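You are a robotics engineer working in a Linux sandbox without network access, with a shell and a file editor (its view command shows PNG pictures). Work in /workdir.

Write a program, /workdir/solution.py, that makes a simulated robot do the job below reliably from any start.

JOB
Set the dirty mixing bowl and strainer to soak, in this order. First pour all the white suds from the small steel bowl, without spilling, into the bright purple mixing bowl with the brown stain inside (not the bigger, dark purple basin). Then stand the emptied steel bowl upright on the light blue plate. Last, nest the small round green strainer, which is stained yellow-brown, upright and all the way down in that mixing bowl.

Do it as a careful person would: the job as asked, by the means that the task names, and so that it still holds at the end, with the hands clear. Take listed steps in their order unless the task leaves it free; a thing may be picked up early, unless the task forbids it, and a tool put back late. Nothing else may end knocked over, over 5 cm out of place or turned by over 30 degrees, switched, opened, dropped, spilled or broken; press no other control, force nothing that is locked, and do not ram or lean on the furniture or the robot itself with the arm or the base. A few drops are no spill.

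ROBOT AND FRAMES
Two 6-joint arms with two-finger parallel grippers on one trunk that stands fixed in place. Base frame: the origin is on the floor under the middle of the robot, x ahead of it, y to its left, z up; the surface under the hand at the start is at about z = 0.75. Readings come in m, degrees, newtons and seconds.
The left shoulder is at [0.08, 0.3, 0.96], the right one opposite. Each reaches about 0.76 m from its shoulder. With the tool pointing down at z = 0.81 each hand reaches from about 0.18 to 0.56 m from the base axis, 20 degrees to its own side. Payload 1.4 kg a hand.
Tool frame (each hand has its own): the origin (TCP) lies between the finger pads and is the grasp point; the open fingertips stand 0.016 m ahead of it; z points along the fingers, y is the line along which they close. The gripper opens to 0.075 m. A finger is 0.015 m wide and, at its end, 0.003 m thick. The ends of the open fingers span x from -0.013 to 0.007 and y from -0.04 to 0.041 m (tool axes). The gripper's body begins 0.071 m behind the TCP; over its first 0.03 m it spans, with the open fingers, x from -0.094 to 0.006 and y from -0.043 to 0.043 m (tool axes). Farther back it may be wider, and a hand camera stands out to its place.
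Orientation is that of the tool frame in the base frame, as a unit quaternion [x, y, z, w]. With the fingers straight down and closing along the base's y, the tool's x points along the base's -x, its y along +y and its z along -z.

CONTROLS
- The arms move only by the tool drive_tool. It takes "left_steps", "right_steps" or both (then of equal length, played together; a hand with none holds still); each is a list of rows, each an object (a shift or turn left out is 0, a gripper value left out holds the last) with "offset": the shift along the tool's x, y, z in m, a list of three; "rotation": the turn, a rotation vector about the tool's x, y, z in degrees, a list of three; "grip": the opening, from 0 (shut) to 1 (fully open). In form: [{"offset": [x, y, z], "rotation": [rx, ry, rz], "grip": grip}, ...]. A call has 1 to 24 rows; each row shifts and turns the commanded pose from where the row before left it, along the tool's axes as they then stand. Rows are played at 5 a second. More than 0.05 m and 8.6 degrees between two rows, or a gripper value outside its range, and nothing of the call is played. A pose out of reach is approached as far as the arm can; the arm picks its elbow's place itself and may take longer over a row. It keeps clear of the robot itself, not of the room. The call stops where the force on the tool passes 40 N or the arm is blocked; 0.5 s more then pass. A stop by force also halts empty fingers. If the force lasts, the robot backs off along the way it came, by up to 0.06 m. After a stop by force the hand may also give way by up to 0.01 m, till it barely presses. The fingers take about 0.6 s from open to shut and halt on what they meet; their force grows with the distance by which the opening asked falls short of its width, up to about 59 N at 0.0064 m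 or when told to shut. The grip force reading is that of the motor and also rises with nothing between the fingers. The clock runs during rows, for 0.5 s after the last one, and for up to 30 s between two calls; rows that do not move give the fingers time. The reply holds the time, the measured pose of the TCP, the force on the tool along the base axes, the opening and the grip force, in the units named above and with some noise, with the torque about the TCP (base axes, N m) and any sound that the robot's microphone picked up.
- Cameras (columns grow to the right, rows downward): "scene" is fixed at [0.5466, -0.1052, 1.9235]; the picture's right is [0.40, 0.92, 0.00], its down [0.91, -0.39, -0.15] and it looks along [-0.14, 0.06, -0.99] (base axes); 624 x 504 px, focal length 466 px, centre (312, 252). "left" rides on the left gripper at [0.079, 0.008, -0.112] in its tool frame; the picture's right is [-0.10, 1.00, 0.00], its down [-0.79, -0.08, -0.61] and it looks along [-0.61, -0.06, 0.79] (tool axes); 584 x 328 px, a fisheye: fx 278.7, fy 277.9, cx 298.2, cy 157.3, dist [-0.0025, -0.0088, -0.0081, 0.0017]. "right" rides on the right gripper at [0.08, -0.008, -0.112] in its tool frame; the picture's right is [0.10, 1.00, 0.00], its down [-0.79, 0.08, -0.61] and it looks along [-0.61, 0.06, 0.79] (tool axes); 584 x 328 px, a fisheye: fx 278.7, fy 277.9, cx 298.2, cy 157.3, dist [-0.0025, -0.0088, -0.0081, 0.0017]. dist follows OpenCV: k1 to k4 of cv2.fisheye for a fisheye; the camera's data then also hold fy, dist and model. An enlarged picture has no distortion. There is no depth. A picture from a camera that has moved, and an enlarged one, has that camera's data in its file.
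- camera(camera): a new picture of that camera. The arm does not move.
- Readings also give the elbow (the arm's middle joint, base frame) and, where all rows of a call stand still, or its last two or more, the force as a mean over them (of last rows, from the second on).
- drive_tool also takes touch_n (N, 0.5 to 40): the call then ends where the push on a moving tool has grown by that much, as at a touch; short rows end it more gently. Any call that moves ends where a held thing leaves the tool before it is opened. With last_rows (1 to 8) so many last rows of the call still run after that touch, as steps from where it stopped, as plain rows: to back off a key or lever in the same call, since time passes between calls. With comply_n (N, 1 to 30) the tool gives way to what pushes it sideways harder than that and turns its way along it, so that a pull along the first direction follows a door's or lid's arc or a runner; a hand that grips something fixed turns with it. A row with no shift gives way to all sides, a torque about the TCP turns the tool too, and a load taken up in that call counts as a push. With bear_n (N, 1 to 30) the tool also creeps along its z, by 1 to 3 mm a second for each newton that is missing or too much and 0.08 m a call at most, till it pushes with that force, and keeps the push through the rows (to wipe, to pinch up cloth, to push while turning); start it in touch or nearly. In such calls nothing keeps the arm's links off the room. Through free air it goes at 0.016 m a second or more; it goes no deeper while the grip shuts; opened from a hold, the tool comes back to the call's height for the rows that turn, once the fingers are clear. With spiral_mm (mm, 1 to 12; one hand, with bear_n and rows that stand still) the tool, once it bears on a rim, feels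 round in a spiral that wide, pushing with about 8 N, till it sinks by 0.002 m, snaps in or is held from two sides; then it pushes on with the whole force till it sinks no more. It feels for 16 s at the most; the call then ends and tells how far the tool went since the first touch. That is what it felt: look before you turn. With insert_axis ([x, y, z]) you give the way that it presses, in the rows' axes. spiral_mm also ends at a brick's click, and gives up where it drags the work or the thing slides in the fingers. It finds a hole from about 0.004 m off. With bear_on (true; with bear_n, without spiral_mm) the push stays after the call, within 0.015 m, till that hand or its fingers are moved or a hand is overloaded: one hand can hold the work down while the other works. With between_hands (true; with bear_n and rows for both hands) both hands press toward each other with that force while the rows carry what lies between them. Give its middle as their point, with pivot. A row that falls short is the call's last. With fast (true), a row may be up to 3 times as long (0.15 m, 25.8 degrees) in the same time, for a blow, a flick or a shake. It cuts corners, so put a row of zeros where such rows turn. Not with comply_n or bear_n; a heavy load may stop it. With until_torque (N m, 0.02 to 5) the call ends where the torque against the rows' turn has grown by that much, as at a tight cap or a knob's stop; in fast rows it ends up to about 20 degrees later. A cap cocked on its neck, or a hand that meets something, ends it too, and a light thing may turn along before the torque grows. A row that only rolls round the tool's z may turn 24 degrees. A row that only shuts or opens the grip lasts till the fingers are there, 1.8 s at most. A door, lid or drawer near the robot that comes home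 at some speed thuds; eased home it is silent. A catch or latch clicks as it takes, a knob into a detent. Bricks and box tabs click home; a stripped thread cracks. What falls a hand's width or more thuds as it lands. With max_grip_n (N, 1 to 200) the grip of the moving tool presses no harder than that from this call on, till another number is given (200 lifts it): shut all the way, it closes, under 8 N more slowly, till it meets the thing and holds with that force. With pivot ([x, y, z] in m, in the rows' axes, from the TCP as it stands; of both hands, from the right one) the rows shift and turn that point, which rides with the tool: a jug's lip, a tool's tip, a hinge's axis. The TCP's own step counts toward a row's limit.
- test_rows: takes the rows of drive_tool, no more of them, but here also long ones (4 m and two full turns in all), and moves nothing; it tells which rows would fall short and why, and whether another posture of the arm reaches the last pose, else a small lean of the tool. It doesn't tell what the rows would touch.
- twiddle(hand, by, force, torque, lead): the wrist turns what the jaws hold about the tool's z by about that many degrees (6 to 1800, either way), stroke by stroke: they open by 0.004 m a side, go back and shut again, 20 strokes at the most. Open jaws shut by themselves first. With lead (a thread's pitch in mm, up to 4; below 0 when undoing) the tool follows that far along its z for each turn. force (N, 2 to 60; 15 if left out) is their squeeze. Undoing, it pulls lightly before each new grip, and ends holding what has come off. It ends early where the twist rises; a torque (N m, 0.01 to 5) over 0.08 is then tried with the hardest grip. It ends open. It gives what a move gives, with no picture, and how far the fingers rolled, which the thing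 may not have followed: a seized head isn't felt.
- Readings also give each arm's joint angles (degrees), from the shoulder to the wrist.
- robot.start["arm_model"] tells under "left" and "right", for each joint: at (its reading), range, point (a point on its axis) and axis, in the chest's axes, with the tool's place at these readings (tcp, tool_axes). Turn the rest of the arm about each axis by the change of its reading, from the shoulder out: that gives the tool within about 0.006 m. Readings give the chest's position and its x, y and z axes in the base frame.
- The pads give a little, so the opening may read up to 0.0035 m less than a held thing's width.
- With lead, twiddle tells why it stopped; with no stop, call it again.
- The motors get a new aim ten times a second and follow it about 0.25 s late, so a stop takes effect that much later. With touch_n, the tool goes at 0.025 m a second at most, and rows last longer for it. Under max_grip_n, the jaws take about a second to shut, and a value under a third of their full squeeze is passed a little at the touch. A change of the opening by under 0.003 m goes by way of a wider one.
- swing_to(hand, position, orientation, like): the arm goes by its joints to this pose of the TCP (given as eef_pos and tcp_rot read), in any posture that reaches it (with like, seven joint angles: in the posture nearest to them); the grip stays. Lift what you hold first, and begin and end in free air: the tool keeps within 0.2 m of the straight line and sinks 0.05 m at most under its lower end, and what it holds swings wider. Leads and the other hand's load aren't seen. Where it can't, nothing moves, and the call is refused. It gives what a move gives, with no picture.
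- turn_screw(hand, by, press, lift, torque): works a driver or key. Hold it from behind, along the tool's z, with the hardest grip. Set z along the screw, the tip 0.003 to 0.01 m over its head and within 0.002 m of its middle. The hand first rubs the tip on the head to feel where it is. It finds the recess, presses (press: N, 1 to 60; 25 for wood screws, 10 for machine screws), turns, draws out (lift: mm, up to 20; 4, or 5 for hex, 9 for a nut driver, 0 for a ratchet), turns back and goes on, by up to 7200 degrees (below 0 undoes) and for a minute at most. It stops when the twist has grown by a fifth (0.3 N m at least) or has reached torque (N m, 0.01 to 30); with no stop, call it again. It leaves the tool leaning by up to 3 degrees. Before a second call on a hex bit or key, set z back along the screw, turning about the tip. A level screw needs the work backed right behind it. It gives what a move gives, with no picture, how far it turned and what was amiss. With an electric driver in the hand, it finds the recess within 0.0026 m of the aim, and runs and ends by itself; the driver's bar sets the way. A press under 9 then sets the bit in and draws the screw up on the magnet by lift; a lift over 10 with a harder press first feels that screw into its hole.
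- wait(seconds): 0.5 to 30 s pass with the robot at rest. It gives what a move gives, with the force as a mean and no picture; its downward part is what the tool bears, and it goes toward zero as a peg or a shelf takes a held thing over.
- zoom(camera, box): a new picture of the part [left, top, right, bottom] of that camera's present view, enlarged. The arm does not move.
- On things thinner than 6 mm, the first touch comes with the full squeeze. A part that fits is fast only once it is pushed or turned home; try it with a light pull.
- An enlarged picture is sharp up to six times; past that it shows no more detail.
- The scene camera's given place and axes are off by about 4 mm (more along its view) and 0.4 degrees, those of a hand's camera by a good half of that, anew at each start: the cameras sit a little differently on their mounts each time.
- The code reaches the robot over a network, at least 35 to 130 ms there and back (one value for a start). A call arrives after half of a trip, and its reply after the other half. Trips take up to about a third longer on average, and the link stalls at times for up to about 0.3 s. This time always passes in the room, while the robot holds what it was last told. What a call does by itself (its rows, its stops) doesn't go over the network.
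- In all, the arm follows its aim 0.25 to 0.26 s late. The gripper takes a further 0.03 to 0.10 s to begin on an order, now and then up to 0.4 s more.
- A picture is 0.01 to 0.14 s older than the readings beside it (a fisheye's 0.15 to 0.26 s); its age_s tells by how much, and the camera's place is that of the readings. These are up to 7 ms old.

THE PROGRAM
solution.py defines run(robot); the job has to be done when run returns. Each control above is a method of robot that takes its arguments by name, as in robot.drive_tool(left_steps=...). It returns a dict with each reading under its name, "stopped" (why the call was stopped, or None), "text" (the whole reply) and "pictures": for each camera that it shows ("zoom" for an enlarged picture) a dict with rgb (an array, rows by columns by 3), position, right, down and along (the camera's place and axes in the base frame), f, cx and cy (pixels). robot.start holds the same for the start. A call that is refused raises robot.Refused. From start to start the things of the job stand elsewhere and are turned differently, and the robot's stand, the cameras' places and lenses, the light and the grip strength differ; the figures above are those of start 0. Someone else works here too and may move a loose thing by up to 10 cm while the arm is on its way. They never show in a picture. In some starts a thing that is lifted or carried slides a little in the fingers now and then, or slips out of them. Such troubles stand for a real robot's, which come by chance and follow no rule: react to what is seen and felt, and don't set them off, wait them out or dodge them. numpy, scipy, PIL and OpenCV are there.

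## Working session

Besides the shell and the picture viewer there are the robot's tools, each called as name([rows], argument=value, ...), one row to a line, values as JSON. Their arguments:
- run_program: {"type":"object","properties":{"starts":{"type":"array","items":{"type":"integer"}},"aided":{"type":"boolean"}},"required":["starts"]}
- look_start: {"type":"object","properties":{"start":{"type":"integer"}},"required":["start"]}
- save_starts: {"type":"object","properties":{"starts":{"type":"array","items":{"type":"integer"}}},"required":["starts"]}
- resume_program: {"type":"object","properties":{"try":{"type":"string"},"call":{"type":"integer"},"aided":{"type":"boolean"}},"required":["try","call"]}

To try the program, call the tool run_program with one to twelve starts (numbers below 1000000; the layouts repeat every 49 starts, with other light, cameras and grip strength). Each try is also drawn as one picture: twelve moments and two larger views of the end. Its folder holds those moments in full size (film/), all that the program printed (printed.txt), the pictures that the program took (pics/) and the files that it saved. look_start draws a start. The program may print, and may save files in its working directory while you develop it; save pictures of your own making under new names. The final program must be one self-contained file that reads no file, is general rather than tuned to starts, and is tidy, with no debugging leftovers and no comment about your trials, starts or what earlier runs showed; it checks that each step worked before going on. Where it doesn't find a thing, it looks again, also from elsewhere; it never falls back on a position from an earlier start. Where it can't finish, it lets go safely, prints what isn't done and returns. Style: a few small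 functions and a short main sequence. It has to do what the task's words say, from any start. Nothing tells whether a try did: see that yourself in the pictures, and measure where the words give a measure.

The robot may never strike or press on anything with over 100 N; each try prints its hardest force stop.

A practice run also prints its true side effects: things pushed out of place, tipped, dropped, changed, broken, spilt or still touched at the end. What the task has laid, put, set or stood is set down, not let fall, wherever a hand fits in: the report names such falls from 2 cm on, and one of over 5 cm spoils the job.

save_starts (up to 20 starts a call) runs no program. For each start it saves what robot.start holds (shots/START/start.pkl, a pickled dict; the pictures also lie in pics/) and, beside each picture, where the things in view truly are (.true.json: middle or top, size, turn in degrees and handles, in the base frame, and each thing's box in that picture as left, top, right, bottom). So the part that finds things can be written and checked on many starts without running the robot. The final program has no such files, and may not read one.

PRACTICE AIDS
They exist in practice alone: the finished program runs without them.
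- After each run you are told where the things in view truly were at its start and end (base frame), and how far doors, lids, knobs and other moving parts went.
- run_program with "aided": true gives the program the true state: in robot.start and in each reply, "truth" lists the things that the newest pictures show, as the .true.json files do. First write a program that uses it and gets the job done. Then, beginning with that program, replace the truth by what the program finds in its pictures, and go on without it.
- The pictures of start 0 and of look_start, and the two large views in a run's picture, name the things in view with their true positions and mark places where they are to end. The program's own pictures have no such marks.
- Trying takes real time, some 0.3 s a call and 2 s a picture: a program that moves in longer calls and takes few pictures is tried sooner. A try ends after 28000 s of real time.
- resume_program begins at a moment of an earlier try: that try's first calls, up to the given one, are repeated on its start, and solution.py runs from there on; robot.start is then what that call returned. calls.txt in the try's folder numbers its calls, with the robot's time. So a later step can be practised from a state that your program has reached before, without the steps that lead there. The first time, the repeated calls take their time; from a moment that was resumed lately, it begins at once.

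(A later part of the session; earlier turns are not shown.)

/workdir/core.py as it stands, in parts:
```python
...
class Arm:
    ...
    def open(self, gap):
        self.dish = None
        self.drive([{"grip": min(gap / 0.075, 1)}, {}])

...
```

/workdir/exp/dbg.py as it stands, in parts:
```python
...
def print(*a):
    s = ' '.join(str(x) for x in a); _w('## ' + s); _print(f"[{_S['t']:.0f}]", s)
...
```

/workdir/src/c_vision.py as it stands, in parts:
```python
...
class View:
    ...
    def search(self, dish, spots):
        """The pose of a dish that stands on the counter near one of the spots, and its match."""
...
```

View /workdir/view/fp.png

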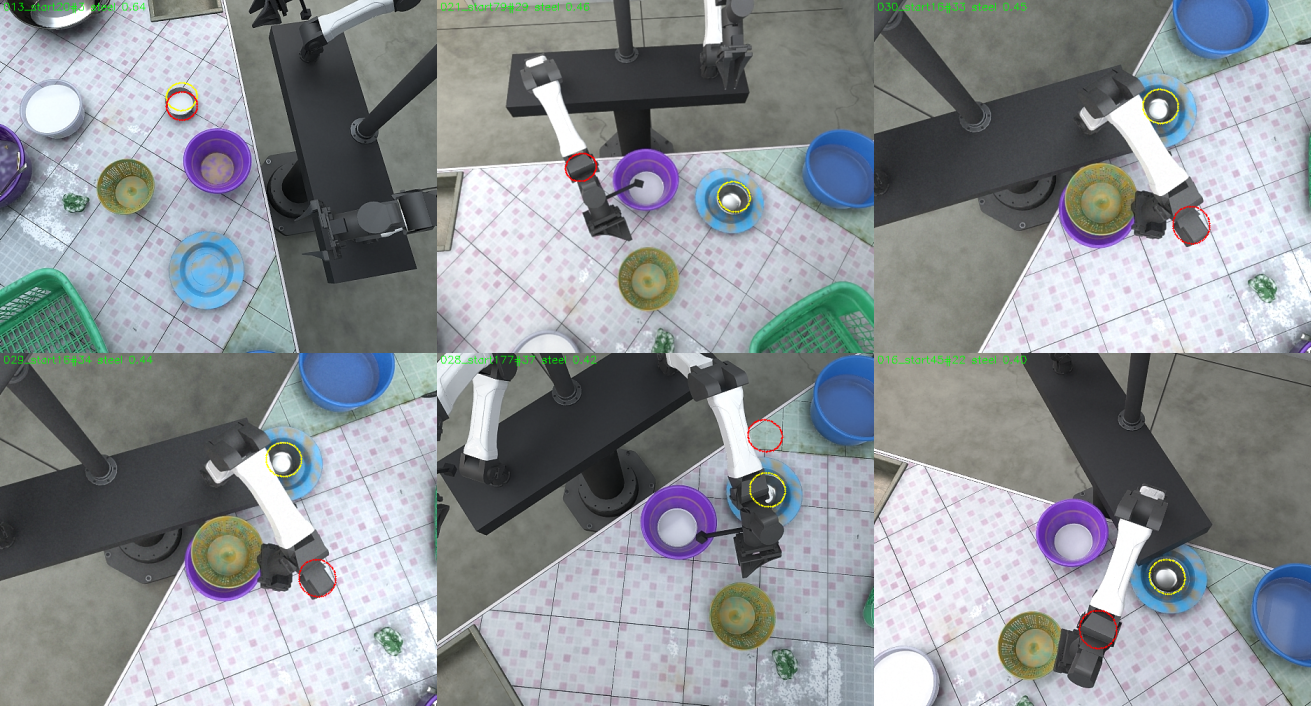

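```bash
cd /workdir && cat build.sh && cat src/e_job.py
```

```text
#!/bin/bash
cd /workdir; cat src/a_geometry.py src/b_motion.py src/c_vision.py src/d_plan.py src/e_job.py > core.py
if [ "$1" = clean ]; then cp core.py solution.py; else cat core.py exp/dbg.py > solution.py; fi
python3 -c "import ast;ast.parse(open('solution.py').read())" && wc -l core.py


# ---------------------------------------------------------------- keeping track of the counter

SPOTS = np.mgrid[-0.1:0.95:0.006, -0.7:0.7:0.006].reshape(2, -1).T
CLEAR_MATCH = {STEEL: 0.5, MIXING: 0.35, PLATE: 0.33, STRAINER: 0.4}
FIRST_SIGHT = np.array([0.012, 0.012, 0.008, 3.5, 3.5])
NEXT_SIGHT = np.array([0.005, 0.005, 0.004, 1.5, 1.5])
FROM_ABOVE = np.array([0.012, 0.012, 0.002, 1.5, 1.5])
BELOW_LOAD = {PLATE: np.array([0.008, 0.008, 0.008, 3.5, 3.5]), MIXING: np.array([0.005, 0.005, 0.003, 1.2, 1.2])}
SLIDE = np.array([0.003, 0.006, 0.005, 6, 4])


class Bench:
    """The robot, its arms, and where the standing dishes were last seen."""

    def __init__(self, robot):
        self.robot = robot
        self.arms = [Arm(robot, hand) for hand in SIDE]
        self.dishes, self.taken_from = {}, {}
        self.emptied, self.misses, self.doubt = False, 0, 0
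        self.note(View(robot.start["pictures"]["scene"]), self.loose())

    def view(self, arm=None):
        """A new view from an arm's hand, or else from above."""
        camera, correction = (arm.hand, arm.pose @ inv(arm.reading)) if arm else ("scene", np.eye(4))
        return View(self.robot.camera(camera=camera)["pictures"][camera], correction)

    def holder(self, dish):
        return next((arm for arm in self.arms if arm.dish is dish), None)

    def loose(self):
        return [dish for dish in (STEEL, MIXING, PLATE, STRAINER) if not self.holder(dish)]

    def note(self, view, dishes, within=np.inf):
        """Note where the dishes stand in a view, within a distance of their last places; return the unseen."""
        unseen, self.doubt = [], 0.03 if view.close_up else 0
        for dish in dishes:
            near = np.linalg.norm(SPOTS - self.dishes.get(dish, 0), axis=1) < within
            pose, match = view.search(dish, SPOTS[near])
            if match > CLEAR_MATCH[dish]:
                self.dishes[dish] = pose[:2, 3]
            elif not self.still_there(view, dish):
                unseen.append(dish)
        return unseen

    def still_there(self, view, dish):
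        """For a dish that the robot leaves standing, a part of its rim in the same place is enough."""
        return (dish in (MIXING, PLATE) and dish in self.dishes
                and view.rim_match(dish, standing(dish, self.dishes[dish])[None], 1.5)[0] > 0.17)

    def park(self, arm, swivel=0):
        """Fold an empty arm back, out of the scene camera's way."""
        goal = arm.linkage.tool_pose([swivel * SIDE[arm.hand], -58, 133, 43, 0, 0])
        if not arm.dish and apart(arm.pose, goal)[0] > 0.03:
            arm.travel(goal, self.dishes)

    def swing_aside(self, arm):
        """Swing an arm a little outward about its shoulder, which keeps its load level."""
        if arm.dish:
            axis = arm.linkage.shoulder
            angle = np.degrees(0.13 / np.linalg.norm((arm.pose - axis)[:2, 3])) * SIDE[arm.hand]
            arm.follow(axis @ turn(Z, np.linspace(0, angle, 6)) @ inv(axis) @ arm.pose, 0.1)

    def survey(self, *needed):
        """Find the needed dishes and any unknown one: from above with the arms aside, else by the hands."""
        needed = [dish for dish in self.loose() if dish in needed or dish not in self.dishes]
        for look, swivel in enumerate(np.roll([0, 50, 100], -(self.misses // 2))):
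            for arm in self.arms:
                self.park(arm, swivel)
                if look:
                    self.swing_aside(arm)
            view = self.view()
            needed = [dish for dish in self.note(view, self.loose()) if dish in needed]
            if not needed:
                return view
        for arm in [arm for arm in self.arms if not arm.dish]:
            for swivel in (60, 20, -20, -60):
                arm.travel(arm.linkage.tool_pose([swivel * SIDE[arm.hand], -10, 105, 80, 0, 0]), self.dishes)
                needed = self.note(self.view(arm), needed)
                if not needed:
                    break
            self.park(arm)
            if not needed:
                return view
        raise Mishap(f"the {needed[0].name} is not to be seen")

    def check_unmoved(self, goal):
        """Look from above, and complain if the goal or a coloured dish is not where the plan took it to be."""
        before, view = dict(self.dishes), self.view()
        self.note(view, [dish for dish in before if dish is goal or dish in HUES], 0.12)
        for dish, place in before.items():
            if np.linalg.norm(self.dishes[dish] - place) > 0.028:
                raise Mishap(f"the {dish.name} has been moved")
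        return view

    def line_up(self, arm, base):
        """Where the arm's readings must put its load to have it over a dish, as seen from above."""
        held = arm.dish_pose()
        seen, match = self.check_unmoved(base).fit(arm.dish, held, held[:3, 3], FROM_ABOVE)
        return self.dishes[base] + ((held - seen)[:2, 3] if match > 0.5 else 0)

    def check_hold(self, arm):
        """Measure anew how the dish lies in the fingers; return the view."""
        view = self.view(arm)
        pose, match = view.fit(arm.dish, arm.dish_pose(), arm.pose[:3, 3], SLIDE)
        if match > 0.35:
            hold = inv(pose) @ arm.pose
            arm.hold = turn(Z, -np.degrees(np.arctan2(hold[1, 3], hold[0, 3]))) @ hold
        return view


# ---------------------------------------------------------------- handling a dish

def sight(view, dish, guess, pivot, spread, least=0.24):
    """A dish's pose as a hand sees it, which takes out the errors of that arm's readings."""
    pose, match = view.fit(dish, guess, pivot[:3, 3], spread)
    if match < least + 4 * apart(pose, guess)[0]:
        raise Mishap(f"the hand does not see the {dish.name} where it should be")
    return pose


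def pinch(bench, arm, dish, pose, grasp, hold):
    """From in front of a dish, steer the open fingers onto its wall by the hand's camera and shut them."""
    for back in (0.035, 0, 0, 0):
        goal = pose @ grasp
        if arm.linkage.arm_room(goal) < 0.5:
            goal[:3, :3] = arm.pose[:3, :3]
        if apart(arm.pose, goal)[0] < 0.004:
            break
        arm.move(goal @ shift(z=-back))
        if back and not bench.holder(dish):
            bench.check_unmoved(dish)
        pose = sight(bench.view(arm), dish, pose, arm.pose, NEXT_SIGHT)
    if apart(arm.pose, pose @ grasp)[0] > 0.008:
        raise Mishap(f"the fingers did not get to the {dish.name}")
    arm.follow([arm.pose @ hooking(grasp, hold)], 0.02)
    arm.shut(dish, hold)


def take(bench, dish, purpose, tips=(0, 10, 20, 25, 30, 35, 40)):
    """Have a dish in hand, lifted above the others; return the arm that holds it."""
    if bench.holder(dish):
        return bench.holder(dish)
    if dish not in bench.dishes:
        bench.survey(dish)
    pose = standing(dish, bench.dishes[dish])
    options = grasps(bench.arms, dish, bench.dishes, purpose, np.array(tips))
    for arm, hold, grasp in options[10 * (bench.misses // 2):] or options:
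        path = arm.routes(shift(z=0.02) @ pose @ grasp @ shift(z=-0.06), bench.dishes)[0]
        if arm.reaches([*path[::2], pose @ grasp]):
            break
    else:
        raise Mishap(f"no hand can get at the {dish.name}")
    arm.open(OPENING)
    arm.follow(path)
    bench.check_unmoved(dish)
    pose = arm.calibrate(sight(bench.view(arm), dish, pose, arm.pose, FIRST_SIGHT), pose)
    if arm.linkage.spare_reach(pose @ grasp) < 0.015 - 0.003 * bench.misses:
        raise Mishap(f"the {dish.name} is farther off than it seemed")
    pinch(bench, arm, dish, pose, grasp, hold)
    bench.taken_from[dish] = bench.dishes.pop(dish)
    for height in (0.045, 0.085):
        arm.rise(height, bench.dishes)
        bench.check_hold(arm)
    return arm


def hand_over(bench, giver, taker):
    """Pass the steel bowl from one hand to the other."""
    bowl, hold = meeting(giver, taker, bench.dishes)
    giver.travel(bowl @ giver.hold, bench.dishes)
    bench.check_hold(giver)
    bowl, grasp = giver.dish_pose(), turn(Z, 180) @ hold
    taker.open(0.04)
    taker.travel(bowl @ grasp @ shift(z=-0.075), bench.dishes)
    pinch(bench, taker, STEEL, sight(bench.view(taker), STEEL, bowl, taker.pose, FIRST_SIGHT), grasp, hold)
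    giver.open(0.03)
    giver.follow([giver.pose @ shift(z=-0.07)], 0.08)
    bench.park(giver)
    bench.check_hold(taker)


def let_go(bench, arm, place, gap):
    """Open the fingers to the gap that there is room for, and wider while drawing them out."""
    bench.dishes[arm.dish] = place
    arm.open(gap)
    out = np.linspace(0, 1, 9)
    rows = arm.rows_through(shift(z=0.015 * out) @ arm.pose @ shift(z=-0.035 * out))
    gaps = np.interp(out[1:], [0.5, 1], [gap, 0.025])
    arm.drive([{**row, "grip": wider / 0.075} for row, wider in zip(rows, gaps)] + [{}])


def set_down(bench, arm, base, heights, gap):
    """Lower the held dish onto its base by the hand's camera, let go and draw back."""
    dish = arm.dish
    poses, score = placings_on(arm, dish, base, arm.hold[None], bench.dishes)
    yaw = np.argmax(score[0])
    if score[0, yaw] <= 0:
        raise Mishap(f"the {arm.hand} hand cannot get at the {base.name}")
    arm.travel(shift(z=base.height + 0.035) @ poses[0, yaw], bench.dishes)
    view = bench.check_hold(arm)
    pose = standing(base, bench.line_up(arm, base))
    for look, height in enumerate(heights):
        if look < 2:
            pose = sight(view, base, pose, arm.dish_pose(), BELOW_LOAD[base] / (1 + look), 0.07)
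        goal = seat(dish, base) @ YAWS[yaw] @ arm.hold
        goal[2, 3] = max(goal[2, 3], 0) + 0.002 + height
        arm.move(pose @ goal, 0.05, tries=2)
        view = bench.check_hold(arm)
    let_go(bench, arm, bench.dishes[base], gap)
    arm.rise(0.05, bench.dishes)


def put_back(bench, arm):
    """Set the held dish down on the counter where it was taken from."""
    place = bench.taken_from[arm.dish]
    poses, score = placings(arm, standing(arm.dish, place), arm.hold[None], bench.dishes, 0.12)
    goal = poses[0, np.argmax(score[0])]
    arm.follow_one_of(arm.routes(shift(z=0.12) @ goal, bench.dishes, level=True), 0.1, 30)
    arm.move(goal, tries=2)
    let_go(bench, arm, place, 0.025)
    arm.rise(0.05, bench.dishes)


def raise_hands(bench):
    for arm in bench.arms:
        arm.rise(0.05, bench.dishes)


def back_off(bench):
    """After a mishap: draw empty hands back from the dishes, and hold loads upright and high."""
    for arm in sorted(bench.arms, key=lambda arm: bool(arm.dish)):
        if arm.dish:
            height = COUNTER + MIXING.height + arm.dish.height + 0.03 - arm.pose[2, 3]
            if height > 0.01:
                arm.rise(height, bench.dishes)
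            arm.follow([levelled(arm.pose, arm.hold)], 0.08, 25)
        elif arm.pose[2, 3] < 1.03:
            arm.open(max(arm.gap, 0.02))
            arm.follow_one_of([[arm.pose @ shift(z=-back)] for back in (0.05, 0.025, 0)], 0.08)
            arm.rise(0.04, bench.dishes)


# ---------------------------------------------------------------- the job

def bring_to_pour(bench, arm, place):
    """Carry the steel bowl, level, to where it can be tipped over `place`; return the tool's path for that."""
    paths, (score,) = pours(arm, arm.hold[None], {**bench.dishes, MIXING: place}, POUR_TILTS)
    paths = paths @ arm.hold
    score -= 0.001 * apart(arm.pose, paths[:, 0])[1]
    ways = np.argsort(-score)[:12]
    carries = [arm.routes(paths[way, 0], bench.dishes, level=True) for way in ways]
    free = [arm.room_along(carry[0], bench.dishes).min() for carry in carries]
    best = np.argmax(np.minimum(score[ways], free) + score[ways])
    arm.follow_one_of(carries[best], 0.1, 30)
    bench.check_hold(arm)
    return paths[ways[best]]


def pour_suds(bench):
    bench.survey(STEEL, MIXING)
    arm = take(bench, STEEL, lambda arm, holds: pours(arm, holds, bench.dishes, POUR_TILTS[::4])[1].max(-1), [0])
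    bring_to_pour(bench, arm, bench.dishes[MIXING])
    path = bring_to_pour(bench, arm, bench.line_up(arm, MIXING))
    bench.check_unmoved(MIXING)
    arm.follow(path[:11], 0.06, 14)
    arm.follow(path[11:], 0.06, 18)
    arm.read(bench.robot.wait(seconds=2))
    bench.check_hold(arm)
    bench.emptied = arm.dish_pose()[2, 2] < np.cos(np.radians(88))
    arm.follow(path[-2::-1])


def suds_are_poured(bench):
    """The steel bowl was tipped right over, and from above white covers the mixing bowl's stain."""
    for _ in range(3 if bench.emptied else 0):
        view = bench.survey(MIXING)
        floor = carried(shift(*bench.dishes[MIXING], COUNTER + 0.015), np.vstack([RING * 0.02, RING * 0.04]))
        saturation, value = view.sample(np.dstack([view.saturation, view.value]), *view.pixels(floor)).T
        white, stain = np.mean((saturation < 0.2) & (value > 0.6)), np.mean((saturation > 0.25) & (value > 0.3))
        if white > max(stain, 0.15):
            return True
        for arm in bench.arms:
            bench.swing_aside(arm)
    return False


def stand_on_plate(bench):
    def placing(arm, holds):
        return placings_on(arm, STEEL, PLATE, holds, bench.dishes)[1].max(-1)

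    arm = take(bench, STEEL, lambda arm, holds: np.maximum(placing(arm, holds), 0.5))
    other = next(other for other in bench.arms if other is not arm)
    if placing(arm, arm.hold[None])[0] < min(0.95, placing(other, holds_for(STEEL, other)[0]).max() - 0.03):
        hand_over(bench, arm, other)
        arm = other
    set_down(bench, arm, PLATE, (0.03, 0.012, 0), 0.025)


def nest_strainer(bench):
    arm = take(bench, STRAINER, lambda arm, holds: placings_on(arm, STRAINER, MIXING, holds, bench.dishes)[1].max(-1))
    set_down(bench, arm, MIXING, (0.07, 0.025, 0.01, 0), 0.008)


def rests_on(bench, dish, base, within):
    """With the hands clear, the dish shows a level, round rim over the middle of its base."""
    bench.survey(dish, base)
    return not bench.holder(dish) and np.linalg.norm(bench.dishes[dish] - bench.dishes[base]) < within + bench.doubt


STEPS = [
    ("pour the suds into the mixing bowl", pour_suds, suds_are_poured),
    ("stand the steel bowl on the plate", stand_on_plate, lambda bench: rests_on(bench, STEEL, PLATE, 0.028)),
    ("nest the strainer in the mixing bowl", nest_strainer, lambda bench: rests_on(bench, STRAINER, MIXING, 0.012)),
]


def attempt(bench, action, *arguments):
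    """What the action returns, or False after a mishap."""
    try:
        return action(bench, *arguments)
    except (Mishap, bench.robot.Refused) as mishap:
        print(f"Mishap: {mishap}")
        if action is not back_off:
            attempt(bench, back_off)
        return False


def accomplish(bench, step, is_done):
    for misses in range(7):
        bench.misses = misses
        if attempt(bench, is_done):
            return True
        attempt(bench, step)
    return attempt(bench, is_done)


def run(robot):
    bench = Bench(robot)
    attempt(bench, raise_hands)
    for index, (_, step, is_done) in enumerate(STEPS):
        if not accomplish(bench, step, is_done):
            for arm in bench.arms:
                if arm.dish:
                    attempt(bench, put_back, arm)
            print("Not done:", "; ".join(name for name, _, _ in STEPS[index:]))
            return
    print("Done.")
```

```bash
cd /workdir && cat src/c_vision.py
```

```text
# ---------------------------------------------------------------- seeing the dishes

HUES = {MIXING: (271, 24, 0.38), PLATE: (199, 12, 0.2), STRAINER: (85, 62, 0.2)}


def ramp(value, low, high):
    return np.clip((value - low) / (high - low), 0, 1)


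def blurred(image, sigma):
    return cv2.GaussianBlur(image, (0, 0), sigma)


def slopes(image):
    return [cv2.Sobel(image, cv2.CV_32F, *order, scale=1 / 8) for order in ((1, 0), (0, 1))]


class View:
    """One picture, white-balanced on the counter, in which rims of known size are sought."""

    def __init__(self, picture, correction=np.eye(4)):
        self.camera, self.close_up = picture, picture.get("model") == "fisheye"
        self.place = shift(*picture["position"])
        self.place[:3, :3] = np.transpose([picture["right"], picture["down"], picture["along"]])
        self.place = correction @ self.place
        rgb = picture["rgb"].astype(np.float32) / 255
        value = rgb.max(-1)
        pale = (rgb.min(-1) > 0.7 * value) & (value >= np.percentile(value, 55))
        rgb = blurred(rgb / (np.median(rgb[pale], 0) if pale.any() else 1), 0.7)
        self.hue, self.saturation, self.value = cv2.split(cv2.cvtColor(rgb, cv2.COLOR_RGB2HSV))
        dx, dy = slopes(np.log(rgb + 0.1))
        energy = (dx * dx + dy * dy).mean(-1) + 0.035**2
        self.lines = np.dstack([(dx * dx - dy * dy).mean(-1), 2 * (dx * dy).mean(-1)]) / energy[..., None]

    @lru_cache(4)
    def colour(self, dish):
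        """How much each pixel looks like the dish's plastic, with stains and holes closed."""
        hue, width, saturation = HUES[dish]
        mask = (ramp(width - np.abs(self.hue - hue), 0, 5) * ramp(self.value, 0.1, 0.2)
                * ramp(self.saturation, saturation - 0.08, saturation + 0.08))
        patch = cv2.getStructuringElement(cv2.MORPH_ELLIPSE, (25, 25) if self.close_up else (15, 15))
        return cv2.morphologyEx(mask, cv2.MORPH_CLOSE, patch)

    def pixels(self, points):
        camera = self.camera
        x, y, z = np.moveaxis((points - self.place[:3, 3]) @ self.place[:3, :3], -1, 0)
        scale = 1 / np.maximum(z, 1e-3)
        if self.close_up:
            off_axis = np.hypot(x, y) + 1e-9
            angle = np.minimum(np.arctan2(off_axis, z), 1.5)
            scale = angle * np.polyval([*camera["dist"][::-1], 1], angle**2) / off_axis
        return camera["cx"] + camera["f"] * scale * x, camera["cy"] + camera.get("fy", camera["f"]) * scale * y

    def sample(self, image, u, v):
        """The image's values at the pixels, 0 outside of it."""
        padded = cv2.copyMakeBorder(image, 1, 1, 1, 1, cv2.BORDER_CONSTANT)
        return padded[np.clip(v + 1, 0, image.shape[0] + 1).astype(int),
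                      np.clip(u + 1, 0, image.shape[1] + 1).astype(int)]

    def rim_match(self, dish, poses, blur, ring=RING):
        """For each pose of a dish, from 0 to about 1, how well the picture shows its rim there."""
        u, v = self.pixels(carried(poses, ring * (dish.radius - 0.0015)))
        nx, ny = np.roll(v, 1, -1) - np.roll(v, -1, -1), np.roll(u, -1, -1) - np.roll(u, 1, -1)
        outward = np.sign((nx * u + ny * v).sum(-1, keepdims=True)) / (np.hypot(nx, ny) + 1e-9)
        nx, ny = nx * outward, ny * outward
        line = self.sample(blurred(self.lines, blur), u, v) * np.sqrt(1 + (blur / 2.2)**2)
        match = line[..., 0] * (nx * nx - ny * ny) + line[..., 1] * 2 * nx * ny
        if dish in HUES:
            u, v = self.pixels(carried(poses, ring * dish.radius))
            step = self.sample(np.dstack(slopes(blurred(self.colour(dish), blur))), u, v)
            match = 0.3 * match - 0.7 * 2.5 * np.hypot(blur, 0.8) * (step[..., 0] * nx + step[..., 1] * ny)
        elif not self.close_up:  # gaps between the robot's black parts are no rims
            match *= ramp(self.sample(self.value, u + 7 * nx, v + 7 * ny), 0.33, 0.45)
        sight = self.place[:3, 3] - poses[:, :3, 3]
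        openness = (sight * poses[:, :3, 2]).sum(-1) / np.linalg.norm(sight, axis=-1)
        return match.mean(-1) * ramp(openness, -0.05, 0.1)

    def fit(self, dish, guess, pivot, spread):
        """Best pose near a guess, and its match. `spread`: likely shifts (m) and tilts (degrees)."""
        random = np.random.default_rng(0)
        pivot = shift(*carried(inv(guess), pivot[None])[0])

        def posed(errors):
            x, y, z, roll, pitch = (errors * spread).T
            return guess @ pivot @ shift(x, y, z) @ turn(X, roll) @ turn(Y, pitch) @ inv(pivot)

        errors = random.normal(size=(5000, 5)) * 1.2
        for blur, keep in ((6, 60), (4, 40), (3, 30), (2, 20), (1.5, 15), (1.5, 10), (1.5, 6), (1.5, 1)):
            match = self.rim_match(dish, posed(errors), blur)
            best = np.argsort(0.006 * (errors**2).sum(1) - match)[:keep]
            errors, match = errors[best], match[best]
            if keep > 1:
                parents = errors[random.integers(keep, size=(3, 1200))]
                noise = random.normal(size=(1200, 5)) * random.random((1200, 1)) * 0.07 * blur
                mix = (parents[1] - parents[2]) * random.random((1200, 1)) * (random.random((1200, 1)) < 0.6)
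                errors = np.vstack([errors, parents[0] + mix + noise])
        return posed(errors)[0], match[0]

    def search(self, dish, spots):
        """The pose of a dish that stands on the counter near one of the spots, and its match."""
        poses = shift(*spots.T, COUNTER + dish.height)
        match = self.rim_match(dish, poses, 5 if self.close_up else 2, RING[::3])
        best = np.argsort(-match)[:400]
        poses, match = poses[best], match[best]
        if dish is STEEL:
            def around(image, radius):
                return self.sample(image, *self.pixels(carried(poses, RING * radius))).mean(-1)
            match -= around(self.colour(MIXING) + self.colour(STRAINER), 0.065)
            match -= around(ramp(self.saturation, 0.2, 0.4), 0.035) + around(ramp(self.value, 0.45, 0.25), 0.015) / 2
        guess = poses[np.argmax(match)]
        return self.fit(dish, guess, guess[:3, 3], np.array([0.005, 0.005, 0.001, 0.5, 0.5]))
```

```bash
cd /workdir && ls && ls tries 2>/dev/null | tail -30; cat exp/dbg.py | head -80
```

```text
build.sh
core.py
core_v2.py
core_v5.py
exp
pics
runs
shots
solution.py
solution_v4_clean.py
solution_v5_clean.py
src
src_v1
src_v2
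src_v3
src_v4
start0
tools
view


# ======== diagnostics (practice only)
import pickle, sys, traceback
np.set_printoptions(precision=3, suppress=True, linewidth=200)
_N = {'sauce bowl': 'steel', 'mixing bowl': 'mix', 'deep plate': 'plate', 'deep strainer': 'str'}
_LOG = []; _T = {}; _OUT = []; _S = {'t': 0, 'n': 0}
_print = print
def _w(s): _OUT.append(f"{_S['n']:3d} {_S['t']:6.1f} {s}")
def print(*a):
    s = ' '.join(str(x) for x in a); _w('## ' + s); _print(f"[{_S['t']:.0f}]", s)
def _who():
    f = sys._getframe(2); o = []
    while f:
        n = f.f_code.co_name
        if f.f_code.co_filename == _who.__code__.co_filename and not n.startswith(('_', '<')) and n not in ('run', 'drive', 'follow', 'view', 'attempt', 'accomplish', 'follow_one_of', 'note', 'reaches'): o.append(n)
        f = f.f_back
    return '/'.join(o[::-1])
class _Robot:
    def __init__(s, r): s.r = r; s.start = r.start; s.Refused = r.Refused; s.cmd = {h: Arm(r, h).pose for h in SIDE}
    def __getattr__(s, name):
        def _call(**k):
            r = getattr(s.r, name)(**k); _S['n'] += 1; _S['t'] = r.get('clock', _S['t']); o = ''
            for t in r.get('truth', []):
                if t['name'] in _N:
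                    v = (t['centre'], t['tilt'])
                    if _T.get(t['name']) != v: o += f" {_N[t['name']]}={v[0]}/{v[1]}"
                    _T[t['name']] = v
            if name == 'drive_tool':
                h = 'left' if 'left_steps' in k else 'right'
                p = shift(*r[h + '_eef_pos']); p[:3, :3] = Rotation.from_quat(r[h + '_tcp_rot']).as_matrix()
                extra = [l for l in r['text'].split('\n') if not l.startswith(('left_', 'right_', 'chest', 'clock', 'stops so far')) and 'joints allow' not in l]
                for row in k[h + '_steps']:
                    d = shift(*row.get('offset', (0, 0, 0))); d[:3, :3] = Rotation.from_rotvec(row.get('rotation', (0, 0, 0)), degrees=True).as_matrix(); s.cmd[h] = s.cmd[h] @ d
                if r['stopped']: s.cmd[h] = p.copy()
                o = f" lag={(1000 * (s.cmd[h] - p)[:3, 3]).round().astype(int)}/{Rotation.from_matrix(s.cmd[h][:3, :3] @ p[:3, :3].T).as_rotvec(degrees=True).round().astype(int)}" + o
                _w(f"{_who()} {h[0]} n={len(k[h + '_steps'])} p={p[:3, 3]} q={Linkage(h).joints_for(p)[0].round().astype(int)} g={r[h + '_finger_gap']} F={np.linalg.norm(r[h + '_ft_force']):.0f}{o} {extra or ''}")
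                if extra: _print(f"[{_S['t']:.0f}]", _who(), extra)
            elif name == 'test_rows':
                if 'short' in r['text']: _w(f"{_who()} TEST {r['text'][:150]}")
            elif o: _w(f"{_who()} {name}{o}")
            return r
        return _call
_fit = View.fit
def _fit2(self, dish, guess, pivot, spread, *a, **k):
    T, m = _fit(self, dish, guess, pivot, spread, *a, **k)
    who = _who()
    if not hasattr(self, 'idx'): self.idx = len(_LOG); _LOG.append(dict(pic=dict(self.camera, position=self.place[:3, 3], right=self.place[:3, 0], down=self.place[:3, 1], along=self.place[:3, 2]), n=_S['n'], t=_S['t'], who=who, truth=dict(_T), fits=[]))
    _LOG[self.idx]['fits'].append(dict(dish=dish.name, guess=guess, pivot=pivot, spread=spread, pose=T, match=m, who=who))
    D = inv(guess) @ T; tcp = inv(T) @ np.r_[pivot, 1]
    if 'search' in who: _w(f"    {who} {dish.name} {m:.2f} {T[:2, 3]}")
    else: _w(f"    #{self.idx} {who.split('/')[-1]} {dish.name} {m:.2f} d={(1000 * D[:3, 3]).round()} dn={np.degrees(D[:2, 2]).round()} n={np.degrees(T[:2, 2]).round()} tcp r={1000 * np.hypot(*tcp[:2]):.0f} z={1000 * tcp[2]:.0f}")
    return T, m
View.fit = _fit2
_cal = Arm.calibrate
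def _cal2(self, *a):
    r = _cal(self, *a); _w(f"    calibrated {self.hand} {self.linkage.errors[3:].round(1)} n={np.degrees(r[:2, 2]).round(1)} dz={1000 * (r - a[1])[2, 3]:.0f}"); return r
Arm.calibrate = _cal2
_run = run
def run(robot):
    try: _run(_Robot(robot))
    finally:
        pickle.dump(_LOG, open('log.pkl', 'wb')); open('trace.txt', 'w').write('\n'.join(_OUT) + '\n')
```

```bash
cd /workdir && ls runs | tail -50 | tr '\n' ' '; python3 - <<'E'
import glob,re,numpy as np
R=[]
for f in glob.glob('runs/*/trace.txt')+glob.glob('runs/*/*/trace.txt'):
    b=int(f.split('/')[1][:3])
    if b<26: continue
    for l in open(f):
        m=re.search(r'#\d+ sight (steel bowl|\w+ ?\w*) (\d\.\d+) d=\[(.*?)\]',l)
        if m and 'steel' in m[1]:
            d=np.linalg.norm([float(x) for x in m[3].split()])/1000
            R.append((float(m[2])-4*d,float(m[2]),d,f))
R.sort()
print(len(R))
for r in R[:25]: print(r)
E
```

```text
034_start1063 034_start1064 035_start1065 035_start1066 035_start1067 035_start1068 035_start1069 035_start1070 035_start1071 035_start1072 035_start1073 035_start1074 035_start1075 035_start1076 036_start1044 036_start1051 036_start1059 036_start1060 036_start1069 036_start1073 036_start1077 036_start119 036_start168 036_start21 036_start41 036_start70 037_start2009 037_start2013 037_start2017 037_start2021 037_start2025 037_start2029 037_start2033 037_start2037 037_start2041 037_start2045 037_start2049 037_start2053 038_start2010 038_start2014 038_start2018 038_start2022 038_start2026 038_start2030 038_start2034 038_start2038 038_start2042 038_start2046 038_start2050 038_start2054 325
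(np.float64(0.3673363915016602), 0.44, np.float64(0.01816590212458495), 'runs/031_start6/trace.txt')
(np.float64(0.4396805103681244), 0.54, np.float64(0.025079872407968908), 'runs/031_start6/trace.txt')
(np.float64(0.4642732930993801), 0.53, np.float64(0.016431676725154984), 'runs/031_start6/trace.txt')
(np.float64(0.49000000000000005), 0.53, np.float64(0.01), 'runs/031_start6/trace.txt')
(np.float64(0.5117591208857558), 0.57, np.float64(0.014560219778561036), 'runs/031_start6/trace.txt')
(np.float64(0.5407030895936039), 0.62, np.float64(0.01982422760159901), 'runs/031_start14/trace.txt')
(np.float64(0.5525644042258373), 0.57, np.float64(0.004358898943540674), 'runs/031_start10/trace.txt')
(np.float64(0.553470104055388), 0.75, np.float64(0.04913247398615299), 'runs/031_start6/trace.txt')
(np.float64(0.5573508893593264), 0.57, np.float64(0.0031622776601683794), 'runs/028_start128/trace.txt')
(np.float64(0.56), 0.56, np.float64(0.0), 'runs/031_start10/trace.txt')
(np.float64(0.5616696972201766), 0.58, np.float64(0.00458257569495584), 'runs/036_start1060/trace.txt')
(np.float64(0.5635075774975293), 0.58, np.float64(0.00412310562561766), 'runs/029_start3/trace.txt')
(np.float64(0.5643431457505076), 0.57, np.float64(0.0014142135623730952), 'runs/036_start119/trace.txt')
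(np.float64(0.5675192319072808), 0.73, np.float64(0.040620192023179805), 'runs/029_start3/trace.txt')
(np.float64(0.5696039219456288), 0.59, np.float64(0.005099019513592784), 'runs/028_start128/trace.txt')
(np.float64(0.5730717967697244), 0.58, np.float64(0.0017320508075688772), 'runs/036_start1069/trace.txt')
(np.float64(0.5736672433696617), 0.67, np.float64(0.024083189157584593), 'runs/036_start1051/trace.txt')
(np.float64(0.576143593539449), 0.59, np.float64(0.0034641016151377543), 'runs/030_start0/trace.txt')
(np.float64(0.5773508893593264), 0.59, np.float64(0.0031622776601683794), 'runs/031_start14/trace.txt')
(np.float64(0.578), 0.59, np.float64(0.003), 'runs/031_start2/trace.txt')
(np.float64(0.5780910976997933), 0.6, np.float64(0.005477225575051661), 'runs/031_start2/trace.txt')
(np.float64(0.5802020410288673), 0.59, np.float64(0.002449489742783178), 'runs/031_start4/trace.txt')
(np.float64(0.5810557280900008), 0.59, np.float64(0.00223606797749979), 'runs/029_start3/trace.txt')
(np.float64(0.5831671842700025), 0.61, np.float64(0.00670820393249937), 'runs/028_start128/trace.txt')
(np.float64(0.5843431457505076), 0.59, np.float64(0.0014142135623730952), 'runs/028_start127/trace.txt')
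```

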